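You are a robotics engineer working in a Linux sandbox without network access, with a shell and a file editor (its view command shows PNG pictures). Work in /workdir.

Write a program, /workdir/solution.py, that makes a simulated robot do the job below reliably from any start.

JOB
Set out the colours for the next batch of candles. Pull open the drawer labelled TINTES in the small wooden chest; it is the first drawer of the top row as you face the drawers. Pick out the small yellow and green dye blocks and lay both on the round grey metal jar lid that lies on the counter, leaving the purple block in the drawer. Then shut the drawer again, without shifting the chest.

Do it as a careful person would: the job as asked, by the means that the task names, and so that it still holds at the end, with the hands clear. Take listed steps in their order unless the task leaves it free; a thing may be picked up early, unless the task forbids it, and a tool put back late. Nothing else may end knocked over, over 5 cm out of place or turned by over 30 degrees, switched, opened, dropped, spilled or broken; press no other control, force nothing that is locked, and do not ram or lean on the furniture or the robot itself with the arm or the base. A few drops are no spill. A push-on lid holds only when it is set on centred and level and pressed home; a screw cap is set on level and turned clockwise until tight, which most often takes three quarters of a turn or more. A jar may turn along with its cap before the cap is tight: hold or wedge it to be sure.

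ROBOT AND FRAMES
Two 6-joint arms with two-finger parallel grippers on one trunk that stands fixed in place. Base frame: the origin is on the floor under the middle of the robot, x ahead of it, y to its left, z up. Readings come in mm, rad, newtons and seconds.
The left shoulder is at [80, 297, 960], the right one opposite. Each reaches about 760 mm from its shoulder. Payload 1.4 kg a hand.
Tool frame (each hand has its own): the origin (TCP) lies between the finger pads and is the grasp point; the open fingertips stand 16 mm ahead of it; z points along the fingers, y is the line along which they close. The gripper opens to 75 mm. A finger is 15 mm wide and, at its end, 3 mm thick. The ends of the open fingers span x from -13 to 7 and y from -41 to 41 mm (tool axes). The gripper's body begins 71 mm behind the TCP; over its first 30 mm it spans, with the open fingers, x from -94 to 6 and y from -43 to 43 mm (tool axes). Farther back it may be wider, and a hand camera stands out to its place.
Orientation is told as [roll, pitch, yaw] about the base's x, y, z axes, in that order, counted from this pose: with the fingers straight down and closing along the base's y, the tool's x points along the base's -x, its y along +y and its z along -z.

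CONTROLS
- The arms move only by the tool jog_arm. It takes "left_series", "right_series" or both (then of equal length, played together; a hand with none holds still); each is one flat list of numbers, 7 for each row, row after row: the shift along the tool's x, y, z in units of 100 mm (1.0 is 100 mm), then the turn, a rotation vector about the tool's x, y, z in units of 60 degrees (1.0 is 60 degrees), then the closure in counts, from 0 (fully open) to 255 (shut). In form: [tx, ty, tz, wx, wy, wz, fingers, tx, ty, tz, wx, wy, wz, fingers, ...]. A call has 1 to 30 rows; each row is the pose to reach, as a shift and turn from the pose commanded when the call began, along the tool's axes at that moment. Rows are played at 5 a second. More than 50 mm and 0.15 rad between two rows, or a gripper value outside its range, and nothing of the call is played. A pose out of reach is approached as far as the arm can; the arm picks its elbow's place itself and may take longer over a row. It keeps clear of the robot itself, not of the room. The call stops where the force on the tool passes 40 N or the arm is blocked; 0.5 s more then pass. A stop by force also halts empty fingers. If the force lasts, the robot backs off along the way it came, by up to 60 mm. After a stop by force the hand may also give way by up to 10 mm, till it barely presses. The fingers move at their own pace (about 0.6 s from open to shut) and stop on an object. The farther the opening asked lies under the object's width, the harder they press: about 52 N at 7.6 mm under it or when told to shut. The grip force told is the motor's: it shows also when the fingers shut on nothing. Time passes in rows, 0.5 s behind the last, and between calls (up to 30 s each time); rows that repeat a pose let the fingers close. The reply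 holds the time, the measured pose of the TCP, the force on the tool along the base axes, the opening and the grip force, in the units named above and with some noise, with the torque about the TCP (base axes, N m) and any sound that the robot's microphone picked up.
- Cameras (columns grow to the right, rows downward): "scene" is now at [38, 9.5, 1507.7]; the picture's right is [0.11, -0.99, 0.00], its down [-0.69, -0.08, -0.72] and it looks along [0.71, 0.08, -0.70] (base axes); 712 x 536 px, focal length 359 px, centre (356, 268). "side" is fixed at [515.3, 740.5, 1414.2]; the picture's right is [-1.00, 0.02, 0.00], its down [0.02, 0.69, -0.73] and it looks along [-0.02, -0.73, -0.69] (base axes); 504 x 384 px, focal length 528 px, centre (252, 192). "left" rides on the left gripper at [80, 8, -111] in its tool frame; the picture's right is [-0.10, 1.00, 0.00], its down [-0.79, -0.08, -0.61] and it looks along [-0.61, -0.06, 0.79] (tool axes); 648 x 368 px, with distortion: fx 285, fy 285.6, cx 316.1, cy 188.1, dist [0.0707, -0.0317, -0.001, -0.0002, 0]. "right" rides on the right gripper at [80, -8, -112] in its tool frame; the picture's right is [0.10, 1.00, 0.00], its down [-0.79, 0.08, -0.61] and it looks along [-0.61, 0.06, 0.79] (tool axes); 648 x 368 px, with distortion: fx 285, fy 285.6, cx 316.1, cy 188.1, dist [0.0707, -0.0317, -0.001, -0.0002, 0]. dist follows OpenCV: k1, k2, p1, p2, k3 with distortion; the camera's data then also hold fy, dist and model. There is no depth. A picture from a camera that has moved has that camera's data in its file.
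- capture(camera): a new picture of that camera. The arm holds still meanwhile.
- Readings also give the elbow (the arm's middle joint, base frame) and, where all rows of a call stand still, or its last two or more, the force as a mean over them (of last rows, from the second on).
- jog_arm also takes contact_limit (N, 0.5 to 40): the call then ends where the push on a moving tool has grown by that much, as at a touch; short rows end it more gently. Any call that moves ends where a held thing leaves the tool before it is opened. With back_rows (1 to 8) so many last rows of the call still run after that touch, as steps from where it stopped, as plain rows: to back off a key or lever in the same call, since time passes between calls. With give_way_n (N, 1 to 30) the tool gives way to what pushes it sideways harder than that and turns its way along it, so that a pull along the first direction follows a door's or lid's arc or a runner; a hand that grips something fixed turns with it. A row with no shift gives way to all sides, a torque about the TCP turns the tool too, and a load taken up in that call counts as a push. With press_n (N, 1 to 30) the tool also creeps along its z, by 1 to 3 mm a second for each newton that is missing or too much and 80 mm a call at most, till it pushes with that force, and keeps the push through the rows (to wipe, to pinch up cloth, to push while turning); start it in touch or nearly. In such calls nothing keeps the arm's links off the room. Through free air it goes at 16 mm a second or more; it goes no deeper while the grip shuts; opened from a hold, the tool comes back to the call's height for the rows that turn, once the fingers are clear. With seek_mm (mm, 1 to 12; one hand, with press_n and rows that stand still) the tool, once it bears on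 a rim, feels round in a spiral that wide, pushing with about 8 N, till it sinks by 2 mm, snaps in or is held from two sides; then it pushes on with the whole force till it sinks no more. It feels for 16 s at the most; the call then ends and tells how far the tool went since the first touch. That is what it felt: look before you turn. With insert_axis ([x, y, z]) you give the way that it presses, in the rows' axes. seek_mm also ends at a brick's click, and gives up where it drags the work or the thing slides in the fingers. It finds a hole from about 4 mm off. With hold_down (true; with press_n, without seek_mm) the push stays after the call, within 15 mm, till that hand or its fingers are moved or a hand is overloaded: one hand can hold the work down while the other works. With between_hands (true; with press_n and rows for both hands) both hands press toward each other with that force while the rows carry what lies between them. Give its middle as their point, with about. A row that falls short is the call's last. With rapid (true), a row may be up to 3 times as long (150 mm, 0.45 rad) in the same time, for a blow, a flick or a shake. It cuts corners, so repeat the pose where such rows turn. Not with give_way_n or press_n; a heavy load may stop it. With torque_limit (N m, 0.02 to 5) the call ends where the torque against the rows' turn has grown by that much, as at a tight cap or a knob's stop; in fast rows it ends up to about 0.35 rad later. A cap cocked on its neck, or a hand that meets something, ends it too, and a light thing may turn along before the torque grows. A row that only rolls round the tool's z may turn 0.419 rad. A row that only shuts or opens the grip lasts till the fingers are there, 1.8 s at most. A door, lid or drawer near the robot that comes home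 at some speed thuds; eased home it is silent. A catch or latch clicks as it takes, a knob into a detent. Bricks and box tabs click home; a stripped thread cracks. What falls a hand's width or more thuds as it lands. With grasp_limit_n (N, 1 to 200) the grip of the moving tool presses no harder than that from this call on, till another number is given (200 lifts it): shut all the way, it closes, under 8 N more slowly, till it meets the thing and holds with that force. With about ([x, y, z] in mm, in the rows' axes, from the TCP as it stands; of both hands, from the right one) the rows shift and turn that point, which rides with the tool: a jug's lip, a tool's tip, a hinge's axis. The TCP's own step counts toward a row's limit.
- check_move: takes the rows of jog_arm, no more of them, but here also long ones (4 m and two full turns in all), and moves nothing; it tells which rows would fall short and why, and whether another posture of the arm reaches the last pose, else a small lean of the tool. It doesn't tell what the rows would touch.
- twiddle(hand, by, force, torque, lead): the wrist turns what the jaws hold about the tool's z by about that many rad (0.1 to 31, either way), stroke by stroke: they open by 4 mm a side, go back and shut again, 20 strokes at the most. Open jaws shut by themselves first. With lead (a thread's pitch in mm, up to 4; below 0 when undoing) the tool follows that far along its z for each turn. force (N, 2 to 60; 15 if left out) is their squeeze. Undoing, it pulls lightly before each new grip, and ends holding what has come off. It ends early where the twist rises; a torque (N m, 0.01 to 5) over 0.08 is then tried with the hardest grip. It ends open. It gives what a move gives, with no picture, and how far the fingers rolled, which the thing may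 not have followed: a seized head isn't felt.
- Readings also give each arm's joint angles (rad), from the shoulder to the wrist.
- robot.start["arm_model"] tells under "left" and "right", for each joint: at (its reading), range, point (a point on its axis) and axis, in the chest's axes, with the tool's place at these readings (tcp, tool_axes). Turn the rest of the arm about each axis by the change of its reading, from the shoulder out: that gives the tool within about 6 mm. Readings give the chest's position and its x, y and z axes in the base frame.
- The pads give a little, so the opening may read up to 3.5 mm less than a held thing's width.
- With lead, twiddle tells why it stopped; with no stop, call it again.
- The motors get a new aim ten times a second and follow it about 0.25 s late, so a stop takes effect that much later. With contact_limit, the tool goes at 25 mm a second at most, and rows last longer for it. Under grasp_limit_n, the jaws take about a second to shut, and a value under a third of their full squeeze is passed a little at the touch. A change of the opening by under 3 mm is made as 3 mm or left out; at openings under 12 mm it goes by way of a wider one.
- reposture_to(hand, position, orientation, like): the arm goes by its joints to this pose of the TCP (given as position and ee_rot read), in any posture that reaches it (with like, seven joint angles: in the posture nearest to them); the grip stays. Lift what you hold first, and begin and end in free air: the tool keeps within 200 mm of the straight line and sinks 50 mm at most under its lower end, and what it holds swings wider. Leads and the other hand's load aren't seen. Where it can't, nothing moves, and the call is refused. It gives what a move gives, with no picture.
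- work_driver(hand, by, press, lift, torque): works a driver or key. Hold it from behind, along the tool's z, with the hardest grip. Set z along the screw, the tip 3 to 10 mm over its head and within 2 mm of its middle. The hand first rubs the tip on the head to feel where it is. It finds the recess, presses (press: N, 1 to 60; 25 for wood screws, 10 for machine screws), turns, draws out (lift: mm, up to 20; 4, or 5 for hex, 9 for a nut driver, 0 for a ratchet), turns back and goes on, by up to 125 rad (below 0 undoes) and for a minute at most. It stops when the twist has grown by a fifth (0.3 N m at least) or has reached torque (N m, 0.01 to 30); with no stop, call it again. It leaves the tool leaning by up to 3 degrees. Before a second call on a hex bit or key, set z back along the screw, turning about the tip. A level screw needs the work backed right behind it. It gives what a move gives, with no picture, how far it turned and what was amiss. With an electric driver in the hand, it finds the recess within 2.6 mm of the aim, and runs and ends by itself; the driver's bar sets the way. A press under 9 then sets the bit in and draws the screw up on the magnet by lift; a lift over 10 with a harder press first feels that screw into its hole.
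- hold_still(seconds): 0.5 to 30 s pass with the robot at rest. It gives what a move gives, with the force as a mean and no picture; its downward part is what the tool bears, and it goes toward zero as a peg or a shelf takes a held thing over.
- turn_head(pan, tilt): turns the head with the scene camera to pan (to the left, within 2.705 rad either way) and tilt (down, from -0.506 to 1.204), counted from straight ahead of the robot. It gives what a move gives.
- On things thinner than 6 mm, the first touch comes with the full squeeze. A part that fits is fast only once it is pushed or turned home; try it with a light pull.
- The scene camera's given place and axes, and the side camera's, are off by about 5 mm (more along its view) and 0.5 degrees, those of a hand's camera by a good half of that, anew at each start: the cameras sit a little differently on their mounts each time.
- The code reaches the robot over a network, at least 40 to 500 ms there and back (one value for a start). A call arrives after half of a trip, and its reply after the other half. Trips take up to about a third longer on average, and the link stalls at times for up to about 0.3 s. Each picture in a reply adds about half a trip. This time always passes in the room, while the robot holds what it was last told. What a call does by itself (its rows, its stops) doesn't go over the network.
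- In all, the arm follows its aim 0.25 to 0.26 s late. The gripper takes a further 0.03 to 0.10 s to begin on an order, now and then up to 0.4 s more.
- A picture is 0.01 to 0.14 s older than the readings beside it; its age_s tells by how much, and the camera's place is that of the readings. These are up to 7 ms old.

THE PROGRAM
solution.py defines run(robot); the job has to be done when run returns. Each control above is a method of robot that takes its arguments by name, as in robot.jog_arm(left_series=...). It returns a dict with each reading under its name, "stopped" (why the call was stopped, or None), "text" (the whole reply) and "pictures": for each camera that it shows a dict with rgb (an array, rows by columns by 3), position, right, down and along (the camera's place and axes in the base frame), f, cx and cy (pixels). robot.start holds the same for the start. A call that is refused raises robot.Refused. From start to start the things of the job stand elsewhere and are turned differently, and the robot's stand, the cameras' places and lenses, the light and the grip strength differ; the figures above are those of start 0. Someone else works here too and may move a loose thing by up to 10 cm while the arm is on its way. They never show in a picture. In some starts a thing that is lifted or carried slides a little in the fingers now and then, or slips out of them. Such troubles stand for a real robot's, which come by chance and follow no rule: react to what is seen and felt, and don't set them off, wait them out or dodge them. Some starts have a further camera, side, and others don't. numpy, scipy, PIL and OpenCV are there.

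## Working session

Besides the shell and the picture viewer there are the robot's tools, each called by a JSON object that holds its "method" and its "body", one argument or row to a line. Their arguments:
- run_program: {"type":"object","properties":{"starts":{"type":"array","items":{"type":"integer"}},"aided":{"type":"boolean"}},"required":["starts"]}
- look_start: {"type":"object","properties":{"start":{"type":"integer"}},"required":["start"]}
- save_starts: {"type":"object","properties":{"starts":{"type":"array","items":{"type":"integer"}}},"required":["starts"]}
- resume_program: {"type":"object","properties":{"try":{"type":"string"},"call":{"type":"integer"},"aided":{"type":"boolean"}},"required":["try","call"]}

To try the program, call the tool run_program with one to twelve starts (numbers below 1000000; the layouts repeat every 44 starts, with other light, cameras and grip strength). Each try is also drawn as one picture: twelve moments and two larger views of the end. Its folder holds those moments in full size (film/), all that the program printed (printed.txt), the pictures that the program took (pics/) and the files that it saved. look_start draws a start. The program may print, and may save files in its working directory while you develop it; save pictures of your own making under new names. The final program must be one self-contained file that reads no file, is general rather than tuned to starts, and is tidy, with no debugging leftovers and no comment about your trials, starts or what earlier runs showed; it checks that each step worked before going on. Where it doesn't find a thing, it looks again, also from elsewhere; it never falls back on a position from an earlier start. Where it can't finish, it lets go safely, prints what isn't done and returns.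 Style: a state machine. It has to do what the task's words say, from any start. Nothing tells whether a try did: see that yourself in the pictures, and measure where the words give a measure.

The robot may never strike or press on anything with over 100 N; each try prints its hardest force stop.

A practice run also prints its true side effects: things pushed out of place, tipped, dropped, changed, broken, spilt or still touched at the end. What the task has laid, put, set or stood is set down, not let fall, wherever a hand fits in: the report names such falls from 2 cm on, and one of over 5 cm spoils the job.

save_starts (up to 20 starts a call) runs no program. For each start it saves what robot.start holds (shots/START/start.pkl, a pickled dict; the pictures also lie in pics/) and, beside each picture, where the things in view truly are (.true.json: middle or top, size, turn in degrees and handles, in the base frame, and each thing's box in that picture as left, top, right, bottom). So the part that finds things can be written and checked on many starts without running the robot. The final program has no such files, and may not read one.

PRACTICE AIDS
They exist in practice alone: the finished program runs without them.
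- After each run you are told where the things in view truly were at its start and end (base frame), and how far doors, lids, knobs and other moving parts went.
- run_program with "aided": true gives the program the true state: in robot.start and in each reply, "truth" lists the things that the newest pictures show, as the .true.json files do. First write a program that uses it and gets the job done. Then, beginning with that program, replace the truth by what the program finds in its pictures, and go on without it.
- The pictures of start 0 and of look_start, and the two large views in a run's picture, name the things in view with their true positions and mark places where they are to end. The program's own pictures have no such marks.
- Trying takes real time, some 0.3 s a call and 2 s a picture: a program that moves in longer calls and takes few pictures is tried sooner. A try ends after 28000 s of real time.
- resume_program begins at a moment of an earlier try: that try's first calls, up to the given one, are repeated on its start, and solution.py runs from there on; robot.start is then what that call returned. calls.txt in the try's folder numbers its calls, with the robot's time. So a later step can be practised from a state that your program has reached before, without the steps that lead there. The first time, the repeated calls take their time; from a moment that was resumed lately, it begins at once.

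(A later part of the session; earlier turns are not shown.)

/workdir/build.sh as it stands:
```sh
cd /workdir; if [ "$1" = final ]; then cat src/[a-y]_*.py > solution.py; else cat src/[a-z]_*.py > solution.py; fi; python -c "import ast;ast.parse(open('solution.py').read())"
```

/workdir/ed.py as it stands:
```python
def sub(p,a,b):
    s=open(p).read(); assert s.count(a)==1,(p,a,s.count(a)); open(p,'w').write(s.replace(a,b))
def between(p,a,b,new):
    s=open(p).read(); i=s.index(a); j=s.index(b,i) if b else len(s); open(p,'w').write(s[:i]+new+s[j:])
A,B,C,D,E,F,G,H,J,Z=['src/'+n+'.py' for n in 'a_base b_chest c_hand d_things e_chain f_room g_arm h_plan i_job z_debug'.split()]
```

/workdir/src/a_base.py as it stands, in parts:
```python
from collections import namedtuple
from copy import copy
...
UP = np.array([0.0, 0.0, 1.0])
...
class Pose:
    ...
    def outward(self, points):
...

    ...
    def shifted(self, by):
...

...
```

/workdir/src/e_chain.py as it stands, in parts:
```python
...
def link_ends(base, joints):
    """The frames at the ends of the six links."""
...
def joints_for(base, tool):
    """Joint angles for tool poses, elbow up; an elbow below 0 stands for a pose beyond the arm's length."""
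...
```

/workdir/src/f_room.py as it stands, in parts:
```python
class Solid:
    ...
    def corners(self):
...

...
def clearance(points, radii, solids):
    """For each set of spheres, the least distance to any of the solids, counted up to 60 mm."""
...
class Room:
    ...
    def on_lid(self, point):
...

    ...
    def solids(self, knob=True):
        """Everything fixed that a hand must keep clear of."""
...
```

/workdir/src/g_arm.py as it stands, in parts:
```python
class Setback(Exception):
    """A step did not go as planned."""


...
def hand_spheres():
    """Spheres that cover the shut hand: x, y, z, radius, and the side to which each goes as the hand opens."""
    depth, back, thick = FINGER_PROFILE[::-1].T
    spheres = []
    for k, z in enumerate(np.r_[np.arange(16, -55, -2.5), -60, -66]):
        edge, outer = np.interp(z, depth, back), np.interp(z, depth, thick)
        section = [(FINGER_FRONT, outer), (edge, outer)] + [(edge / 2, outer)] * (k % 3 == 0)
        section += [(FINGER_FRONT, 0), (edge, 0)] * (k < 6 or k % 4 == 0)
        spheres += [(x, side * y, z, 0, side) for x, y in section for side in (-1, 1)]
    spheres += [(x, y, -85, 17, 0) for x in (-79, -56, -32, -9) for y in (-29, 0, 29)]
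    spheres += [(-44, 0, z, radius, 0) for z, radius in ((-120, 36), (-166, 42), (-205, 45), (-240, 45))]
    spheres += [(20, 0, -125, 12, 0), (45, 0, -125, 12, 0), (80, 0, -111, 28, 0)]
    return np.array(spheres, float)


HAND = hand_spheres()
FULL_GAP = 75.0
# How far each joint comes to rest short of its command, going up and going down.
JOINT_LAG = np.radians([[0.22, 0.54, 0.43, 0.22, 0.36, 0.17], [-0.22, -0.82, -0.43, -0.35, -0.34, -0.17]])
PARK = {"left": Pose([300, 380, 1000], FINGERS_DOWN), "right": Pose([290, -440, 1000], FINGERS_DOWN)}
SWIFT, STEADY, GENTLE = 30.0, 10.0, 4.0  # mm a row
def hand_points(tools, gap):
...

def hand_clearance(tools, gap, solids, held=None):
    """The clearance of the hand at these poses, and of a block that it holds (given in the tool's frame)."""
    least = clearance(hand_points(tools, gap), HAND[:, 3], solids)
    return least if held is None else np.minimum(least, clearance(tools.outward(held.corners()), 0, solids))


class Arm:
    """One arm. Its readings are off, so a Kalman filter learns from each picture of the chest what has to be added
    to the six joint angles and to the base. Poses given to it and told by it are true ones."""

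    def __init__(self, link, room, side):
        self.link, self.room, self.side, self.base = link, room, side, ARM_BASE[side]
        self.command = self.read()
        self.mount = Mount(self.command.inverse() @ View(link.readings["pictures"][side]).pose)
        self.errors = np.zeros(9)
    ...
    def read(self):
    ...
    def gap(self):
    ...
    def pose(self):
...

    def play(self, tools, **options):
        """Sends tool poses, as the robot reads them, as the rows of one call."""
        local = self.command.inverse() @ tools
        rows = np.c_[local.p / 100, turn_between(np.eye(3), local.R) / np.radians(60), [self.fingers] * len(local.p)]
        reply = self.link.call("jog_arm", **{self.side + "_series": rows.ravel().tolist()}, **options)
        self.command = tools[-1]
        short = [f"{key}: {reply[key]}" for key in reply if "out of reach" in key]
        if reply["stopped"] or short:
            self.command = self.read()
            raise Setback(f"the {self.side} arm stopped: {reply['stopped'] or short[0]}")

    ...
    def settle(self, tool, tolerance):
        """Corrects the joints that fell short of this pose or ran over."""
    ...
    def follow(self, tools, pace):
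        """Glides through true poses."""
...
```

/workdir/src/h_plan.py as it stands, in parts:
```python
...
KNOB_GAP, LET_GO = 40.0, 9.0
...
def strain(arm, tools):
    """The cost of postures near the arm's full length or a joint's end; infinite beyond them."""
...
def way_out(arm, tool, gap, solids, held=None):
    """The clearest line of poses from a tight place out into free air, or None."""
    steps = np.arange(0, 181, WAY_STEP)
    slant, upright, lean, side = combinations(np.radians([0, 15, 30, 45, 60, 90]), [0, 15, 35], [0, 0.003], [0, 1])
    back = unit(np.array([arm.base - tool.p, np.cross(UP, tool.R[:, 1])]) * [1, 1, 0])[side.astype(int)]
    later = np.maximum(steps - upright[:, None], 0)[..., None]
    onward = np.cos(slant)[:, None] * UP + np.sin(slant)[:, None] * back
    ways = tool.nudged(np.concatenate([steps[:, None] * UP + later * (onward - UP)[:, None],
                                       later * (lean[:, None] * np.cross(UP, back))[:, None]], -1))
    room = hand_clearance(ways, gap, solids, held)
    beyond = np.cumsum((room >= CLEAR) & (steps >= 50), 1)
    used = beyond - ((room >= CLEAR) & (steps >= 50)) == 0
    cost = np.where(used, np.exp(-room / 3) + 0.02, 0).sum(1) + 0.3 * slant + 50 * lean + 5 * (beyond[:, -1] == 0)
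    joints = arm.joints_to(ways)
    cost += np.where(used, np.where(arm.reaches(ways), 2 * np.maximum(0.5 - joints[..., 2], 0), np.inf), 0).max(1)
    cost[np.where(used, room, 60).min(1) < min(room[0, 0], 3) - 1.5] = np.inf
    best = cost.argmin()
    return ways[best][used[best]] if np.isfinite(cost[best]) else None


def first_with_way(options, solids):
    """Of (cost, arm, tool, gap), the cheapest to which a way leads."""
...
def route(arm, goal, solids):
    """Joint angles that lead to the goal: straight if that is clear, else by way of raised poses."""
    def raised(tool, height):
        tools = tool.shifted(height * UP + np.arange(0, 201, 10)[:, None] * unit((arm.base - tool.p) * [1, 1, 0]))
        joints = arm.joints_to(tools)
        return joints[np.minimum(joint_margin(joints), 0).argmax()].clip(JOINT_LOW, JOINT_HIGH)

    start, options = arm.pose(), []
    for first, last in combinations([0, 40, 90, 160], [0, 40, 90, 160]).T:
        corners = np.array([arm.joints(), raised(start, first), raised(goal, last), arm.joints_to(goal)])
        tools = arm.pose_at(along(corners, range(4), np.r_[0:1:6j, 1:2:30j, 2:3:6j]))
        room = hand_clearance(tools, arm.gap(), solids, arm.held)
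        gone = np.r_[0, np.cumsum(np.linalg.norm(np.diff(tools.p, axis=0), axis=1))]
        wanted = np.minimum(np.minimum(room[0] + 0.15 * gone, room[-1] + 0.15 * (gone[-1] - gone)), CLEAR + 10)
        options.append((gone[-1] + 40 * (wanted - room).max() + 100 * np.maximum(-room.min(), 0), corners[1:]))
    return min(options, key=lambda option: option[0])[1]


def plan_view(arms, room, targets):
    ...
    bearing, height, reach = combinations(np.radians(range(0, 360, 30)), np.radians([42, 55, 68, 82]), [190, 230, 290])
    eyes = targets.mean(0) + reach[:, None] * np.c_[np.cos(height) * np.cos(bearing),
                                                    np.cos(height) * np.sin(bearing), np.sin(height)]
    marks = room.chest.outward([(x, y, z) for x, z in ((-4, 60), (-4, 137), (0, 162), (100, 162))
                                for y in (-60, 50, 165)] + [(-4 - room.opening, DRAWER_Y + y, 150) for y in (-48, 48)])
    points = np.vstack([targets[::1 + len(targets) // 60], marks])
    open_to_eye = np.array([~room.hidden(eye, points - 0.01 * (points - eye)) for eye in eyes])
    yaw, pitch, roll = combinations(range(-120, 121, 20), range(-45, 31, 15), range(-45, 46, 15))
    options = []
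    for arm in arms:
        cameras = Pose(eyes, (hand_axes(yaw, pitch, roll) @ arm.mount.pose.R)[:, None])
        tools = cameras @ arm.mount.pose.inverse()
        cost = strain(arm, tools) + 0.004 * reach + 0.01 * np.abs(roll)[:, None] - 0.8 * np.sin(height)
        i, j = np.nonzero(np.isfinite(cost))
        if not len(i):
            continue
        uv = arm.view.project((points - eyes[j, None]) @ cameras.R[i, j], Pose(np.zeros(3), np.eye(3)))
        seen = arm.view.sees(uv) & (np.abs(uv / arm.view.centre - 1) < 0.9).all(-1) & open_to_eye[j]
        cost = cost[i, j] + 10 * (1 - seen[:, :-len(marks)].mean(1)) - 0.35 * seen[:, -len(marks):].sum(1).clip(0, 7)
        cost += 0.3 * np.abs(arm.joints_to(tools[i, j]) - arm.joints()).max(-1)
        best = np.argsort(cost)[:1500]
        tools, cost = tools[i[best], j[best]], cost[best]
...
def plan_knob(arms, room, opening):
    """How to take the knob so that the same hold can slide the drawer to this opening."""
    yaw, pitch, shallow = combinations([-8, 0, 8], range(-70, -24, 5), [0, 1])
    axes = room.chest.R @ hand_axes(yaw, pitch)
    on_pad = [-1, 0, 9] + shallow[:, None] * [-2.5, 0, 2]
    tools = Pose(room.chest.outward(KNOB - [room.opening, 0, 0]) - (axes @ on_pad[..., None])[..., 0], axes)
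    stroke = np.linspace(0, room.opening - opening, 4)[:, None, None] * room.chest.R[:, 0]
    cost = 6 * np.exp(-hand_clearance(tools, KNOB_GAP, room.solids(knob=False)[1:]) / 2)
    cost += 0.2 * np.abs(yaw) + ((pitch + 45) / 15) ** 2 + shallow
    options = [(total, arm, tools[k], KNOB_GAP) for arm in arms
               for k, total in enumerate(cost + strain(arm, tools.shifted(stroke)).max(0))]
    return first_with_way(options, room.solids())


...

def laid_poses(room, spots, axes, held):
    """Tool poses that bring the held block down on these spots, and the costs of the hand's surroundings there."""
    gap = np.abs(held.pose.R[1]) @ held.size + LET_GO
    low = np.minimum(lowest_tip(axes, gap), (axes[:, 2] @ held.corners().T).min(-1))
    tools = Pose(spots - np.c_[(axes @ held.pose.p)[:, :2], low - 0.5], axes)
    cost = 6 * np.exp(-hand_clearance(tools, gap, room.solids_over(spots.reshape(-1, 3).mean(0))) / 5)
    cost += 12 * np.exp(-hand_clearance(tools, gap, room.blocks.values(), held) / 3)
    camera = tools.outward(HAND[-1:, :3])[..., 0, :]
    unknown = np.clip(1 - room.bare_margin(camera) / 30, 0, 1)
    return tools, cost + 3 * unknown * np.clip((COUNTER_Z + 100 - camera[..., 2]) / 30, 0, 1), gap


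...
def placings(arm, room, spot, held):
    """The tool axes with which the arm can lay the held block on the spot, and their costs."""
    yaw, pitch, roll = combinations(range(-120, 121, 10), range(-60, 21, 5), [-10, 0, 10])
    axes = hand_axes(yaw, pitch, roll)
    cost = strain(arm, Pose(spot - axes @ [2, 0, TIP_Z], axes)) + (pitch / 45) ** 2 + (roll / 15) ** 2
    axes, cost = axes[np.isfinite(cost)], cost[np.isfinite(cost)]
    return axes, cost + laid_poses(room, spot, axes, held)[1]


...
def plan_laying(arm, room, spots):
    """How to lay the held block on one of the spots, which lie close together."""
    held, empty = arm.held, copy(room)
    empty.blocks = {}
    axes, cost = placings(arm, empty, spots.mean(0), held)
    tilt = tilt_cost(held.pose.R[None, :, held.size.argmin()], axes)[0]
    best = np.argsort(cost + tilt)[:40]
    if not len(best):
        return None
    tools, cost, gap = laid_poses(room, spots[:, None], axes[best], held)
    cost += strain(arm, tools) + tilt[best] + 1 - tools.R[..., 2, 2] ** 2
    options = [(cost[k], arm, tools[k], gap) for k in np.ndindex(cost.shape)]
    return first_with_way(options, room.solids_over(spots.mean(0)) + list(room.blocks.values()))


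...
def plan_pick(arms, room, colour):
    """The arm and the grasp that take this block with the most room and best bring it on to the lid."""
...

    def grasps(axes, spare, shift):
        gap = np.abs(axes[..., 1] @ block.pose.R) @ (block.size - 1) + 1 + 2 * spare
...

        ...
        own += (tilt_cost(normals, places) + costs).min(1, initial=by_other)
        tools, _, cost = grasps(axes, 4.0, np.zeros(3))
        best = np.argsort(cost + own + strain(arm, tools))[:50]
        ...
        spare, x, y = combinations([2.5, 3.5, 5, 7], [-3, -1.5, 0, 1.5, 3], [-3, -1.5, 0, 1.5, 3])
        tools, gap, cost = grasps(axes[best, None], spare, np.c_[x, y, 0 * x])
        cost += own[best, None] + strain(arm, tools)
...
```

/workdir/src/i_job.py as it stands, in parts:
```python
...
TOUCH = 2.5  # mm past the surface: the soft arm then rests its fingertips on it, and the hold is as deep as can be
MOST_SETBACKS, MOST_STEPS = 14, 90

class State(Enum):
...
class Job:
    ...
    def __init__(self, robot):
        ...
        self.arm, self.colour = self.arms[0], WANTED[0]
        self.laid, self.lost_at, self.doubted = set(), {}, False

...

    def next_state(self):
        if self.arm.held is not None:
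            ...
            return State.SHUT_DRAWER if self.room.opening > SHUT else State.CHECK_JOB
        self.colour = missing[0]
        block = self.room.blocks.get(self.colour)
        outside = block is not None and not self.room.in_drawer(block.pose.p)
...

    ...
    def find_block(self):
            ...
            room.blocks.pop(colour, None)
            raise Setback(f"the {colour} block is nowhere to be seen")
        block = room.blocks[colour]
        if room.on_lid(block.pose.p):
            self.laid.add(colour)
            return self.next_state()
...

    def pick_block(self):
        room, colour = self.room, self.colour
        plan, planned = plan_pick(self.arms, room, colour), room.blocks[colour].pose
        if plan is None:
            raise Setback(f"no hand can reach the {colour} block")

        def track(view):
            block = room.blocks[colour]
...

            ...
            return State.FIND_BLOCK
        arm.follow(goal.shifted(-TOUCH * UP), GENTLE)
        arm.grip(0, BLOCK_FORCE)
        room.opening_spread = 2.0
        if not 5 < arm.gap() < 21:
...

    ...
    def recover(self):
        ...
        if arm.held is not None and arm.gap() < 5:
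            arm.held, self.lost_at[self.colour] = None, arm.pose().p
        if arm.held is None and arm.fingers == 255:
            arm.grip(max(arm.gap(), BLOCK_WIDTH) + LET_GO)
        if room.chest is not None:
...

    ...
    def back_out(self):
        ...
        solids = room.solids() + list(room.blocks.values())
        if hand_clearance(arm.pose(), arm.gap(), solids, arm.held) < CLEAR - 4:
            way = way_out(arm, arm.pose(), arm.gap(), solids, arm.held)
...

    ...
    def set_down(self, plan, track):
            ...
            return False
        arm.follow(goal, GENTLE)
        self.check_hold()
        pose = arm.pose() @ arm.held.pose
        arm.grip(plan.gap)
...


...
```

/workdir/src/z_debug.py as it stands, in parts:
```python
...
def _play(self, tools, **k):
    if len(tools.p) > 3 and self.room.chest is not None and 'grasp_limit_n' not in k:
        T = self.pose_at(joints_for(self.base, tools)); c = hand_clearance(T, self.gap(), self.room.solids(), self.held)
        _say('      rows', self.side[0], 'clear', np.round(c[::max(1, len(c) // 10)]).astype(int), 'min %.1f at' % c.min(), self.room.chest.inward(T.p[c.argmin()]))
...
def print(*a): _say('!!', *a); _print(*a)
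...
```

```bash
cd /workdir && python3 - <<'E'
from ed import *
sub(G,'''    spheres += [(-44, 0, z, radius, 0) for z, radius in ((-120, 36), (-166, 42), (-205, 45), (-240, 45))]
''','''    spheres += [(-44, 0, z, radius, 0) for z, radius in ((-120, 36), (-166, 42))]
''')
sub(G,'''HAND = hand_spheres()
''','''HAND = hand_spheres()
# Spheres that cover the forearm's end and the wrist's motors: the link, the middle from its end, the radius.
WRIST = [(2, (-70, 0, 0), 42), (2, (0, 0, 0), 46), (3, (-40, 0, 35), 42), (3, (0, 0, 62), 42)]
''')
between(G,'def hand_clearance(','class Arm:','')
sub(G,'''    def play(self, tools, **options):''','''    def clearance(self, tools, gap, solids, held=None):
        """The room round the hand and the wrist at these poses, and round a held block (in the tool's frame)."""
        links = link_ends(self.base, joints_for(self.base, tools))
        wrist = np.concatenate([links[link].outward([middle]) for link, middle, _ in WRIST], -2)
        parts = [(hand_points(tools, gap), HAND[:, 3]), (wrist, [radius for *_, radius in WRIST])]
        parts += [] if held is None else [(tools.outward(held.corners()), 0)]
        return np.min([clearance(points, radii, solids) for points, radii in parts], 0)

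    def play(self, tools, **options):''')
sub(G,'''    """A step did not go as planned."""
''','''    """A step did not go as planned; the weight tells how much of the patience for the job that uses up."""

    def __init__(self, reason, weight=1):
        super().__init__(reason)
        self.weight = weight
''')
s=open(H).read()
s=s.replace('hand_clearance(ways,','arm.clearance(ways,').replace('hand_clearance(tools, arm.gap()','arm.clearance(tools, arm.gap()')
s=s.replace('hand_clearance(tools, gap,','arm.clearance(tools, gap,')
open(H,'w').write(s)
between(H,'''    cost = 6 * np.exp(-hand_clearance(tools, KNOB_GAP''','''    return first_with_way(options, room.solids())''','''    options = []
    for arm in arms:
        cost = 6 * np.exp(-arm.clearance(tools, KNOB_GAP, room.solids(knob=False)[1:]) / 2)
        cost += 0.2 * np.abs(yaw) + ((pitch + 45) / 15) ** 2 + shallow + strain(arm, tools.shifted(stroke)).max(0)
        options += [(cost[k], arm, tools[k], KNOB_GAP) for k in range(len(cost))]
''')
sub(H,'def laid_poses(room, spots','def laid_poses(arm, room, spots')
sub(H,'laid_poses(room, spot, axes','laid_poses(arm, room, spot, axes')
sub(H,'laid_poses(room, spots[:, None]','laid_poses(arm, room, spots[:, None]')
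sub(H,'def grasps(axes, spare, shift)','def grasps(arm, axes, spare, shift)')
sub(H,'grasps(axes, 4.0','grasps(arm, axes, 4.0')
sub(H,'grasps(axes[best, None]','grasps(arm, axes[best, None]')
sub(J,'if hand_clearance(arm.pose()','if arm.clearance(arm.pose()')
sub(Z,'hand_clearance(T,','self.clearance(T,')
# state machine
sub(A,'from collections import namedtuple','from collections import Counter, namedtuple')
sub(J,'MOST_SETBACKS, MOST_STEPS = 14, 90','PATIENCE, MOST_STEPS = 15, 90')
between(J,'        self.laid, self.lost_at, self.doubted = set(), {}, False','    def next_state','''        self.laid, self.fallen, self.lost_at = set(), set(), {}
        self.setbacks, self.doubted = Counter(), False

    def run(self):
        state, steps = State.FIND_THINGS, 0
        while state is not State.END:
            steps += 1
            if sum(self.setbacks.values()) > PATIENCE or steps > MOST_STEPS:
                state = State.GIVE_UP
            try:
                state = getattr(self, state.name.lower())()
            except Setback as setback:
                print(f"{state.name}: {setback}")
                self.setbacks[self.colour] += setback.weight
                state = State.RECOVER

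''')
sub(J,'        self.colour = missing[0]\n','        self.colour = min(missing, key=lambda colour: self.setbacks[colour] // 4)\n')
sub(J,'block is nowhere to be seen")','block is nowhere to be seen", weight=3)')
sub(J,'''        if room.on_lid(block.pose.p):
            self.laid.add''','''        if room.on_lid(block.pose.p) and colour not in self.fallen:
            self.laid.add''')
sub(J,'''        plan, planned = plan_pick(self.arms, room, colour), room.blocks[colour].pose
        if plan is None:
            raise Setback(f"no hand can reach the {colour} block")
''','''        plan, planned = plan_pick(self.arms, room, colour), room.blocks[colour].pose
        self.fallen.discard(colour)
        if plan is None:
            raise Setback(f"no hand can reach the {colour} block", weight=2)
''')
sub(J,'''        arm.follow(goal.shifted(-TOUCH * UP), GENTLE)
''','''        arm.follow(goal.shifted(-TOUCH * UP), GENTLE)
        arm.settle(goal.shifted(-TOUCH * UP), 4.0)
''')
sub(J,'''        arm.follow(goal, GENTLE)
''','''        arm.follow(goal, GENTLE)
        arm.settle(goal, 5.0)
''')
sub(J,'''            arm.held, self.lost_at[self.colour] = None, arm.pose().p
''','''            arm.held, self.lost_at[self.colour] = None, arm.pose().p
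            self.fallen.add(self.colour)
''')
E
grep -n "hand_clearance" src/*.py; sh build.sh; cat lay.py | head -60
```

```text
import json,glob,numpy as np
def layout(s):
    T={}
    for f in glob.glob(f'/workdir/shots/{s%44}/pics/*.true.json'):
        for t in json.load(open(f))['things']: T[t['name']]=t
    return np.array(T['dye drawer']['handles'][0]),np.array(T['metal jar lid']['centre'])
```

```bash
cd /workdir && grep -rh "out of reach" runs/*/printed.txt runs/*/events.txt 2>/dev/null | cut -c1-300 | sort | uniq -c | head
```

```text
      1 None [('left hand out of reach, approached as far as the arm can', "row 15 (row 15: the arm can't take that pose from this posture; short by 14.0 mm and 0.017 rad)")]
      1 None [('right hand out of reach, approached as far as the arm can', "row 1 (row 1: the arm would meet the robot's body; short by 23.0 mm and 0.0 rad)")]
      1 None [('right hand out of reach, approached as far as the arm can', "row 1 (row 1: the arm would meet the robot's body; short by 24.0 mm and 0.0 rad)")]
      1 None [('right hand out of reach, approached as far as the arm can', "row 1 (row 1: the arm would meet the robot's body; short by 6.0 mm and 0.0 rad)")]
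      1 None [('right hand out of reach, approached as far as the arm can', "row 5 (row 5: the arm would meet the robot's body; short by 10.0 mm and 0.0 rad)")]
      1 None [('right hand out of reach, approached as far as the arm can', "row 8 (row 8: the arm would meet the robot's body; short by 6.0 mm and 0.0 rad)")]
      1 None [('right hand out of reach, approached as far as the arm can', 'row 3 (row 3: joint 4 at its end (1 is at the shoulder); short by 3.0 mm and 0.017 rad)')]
```

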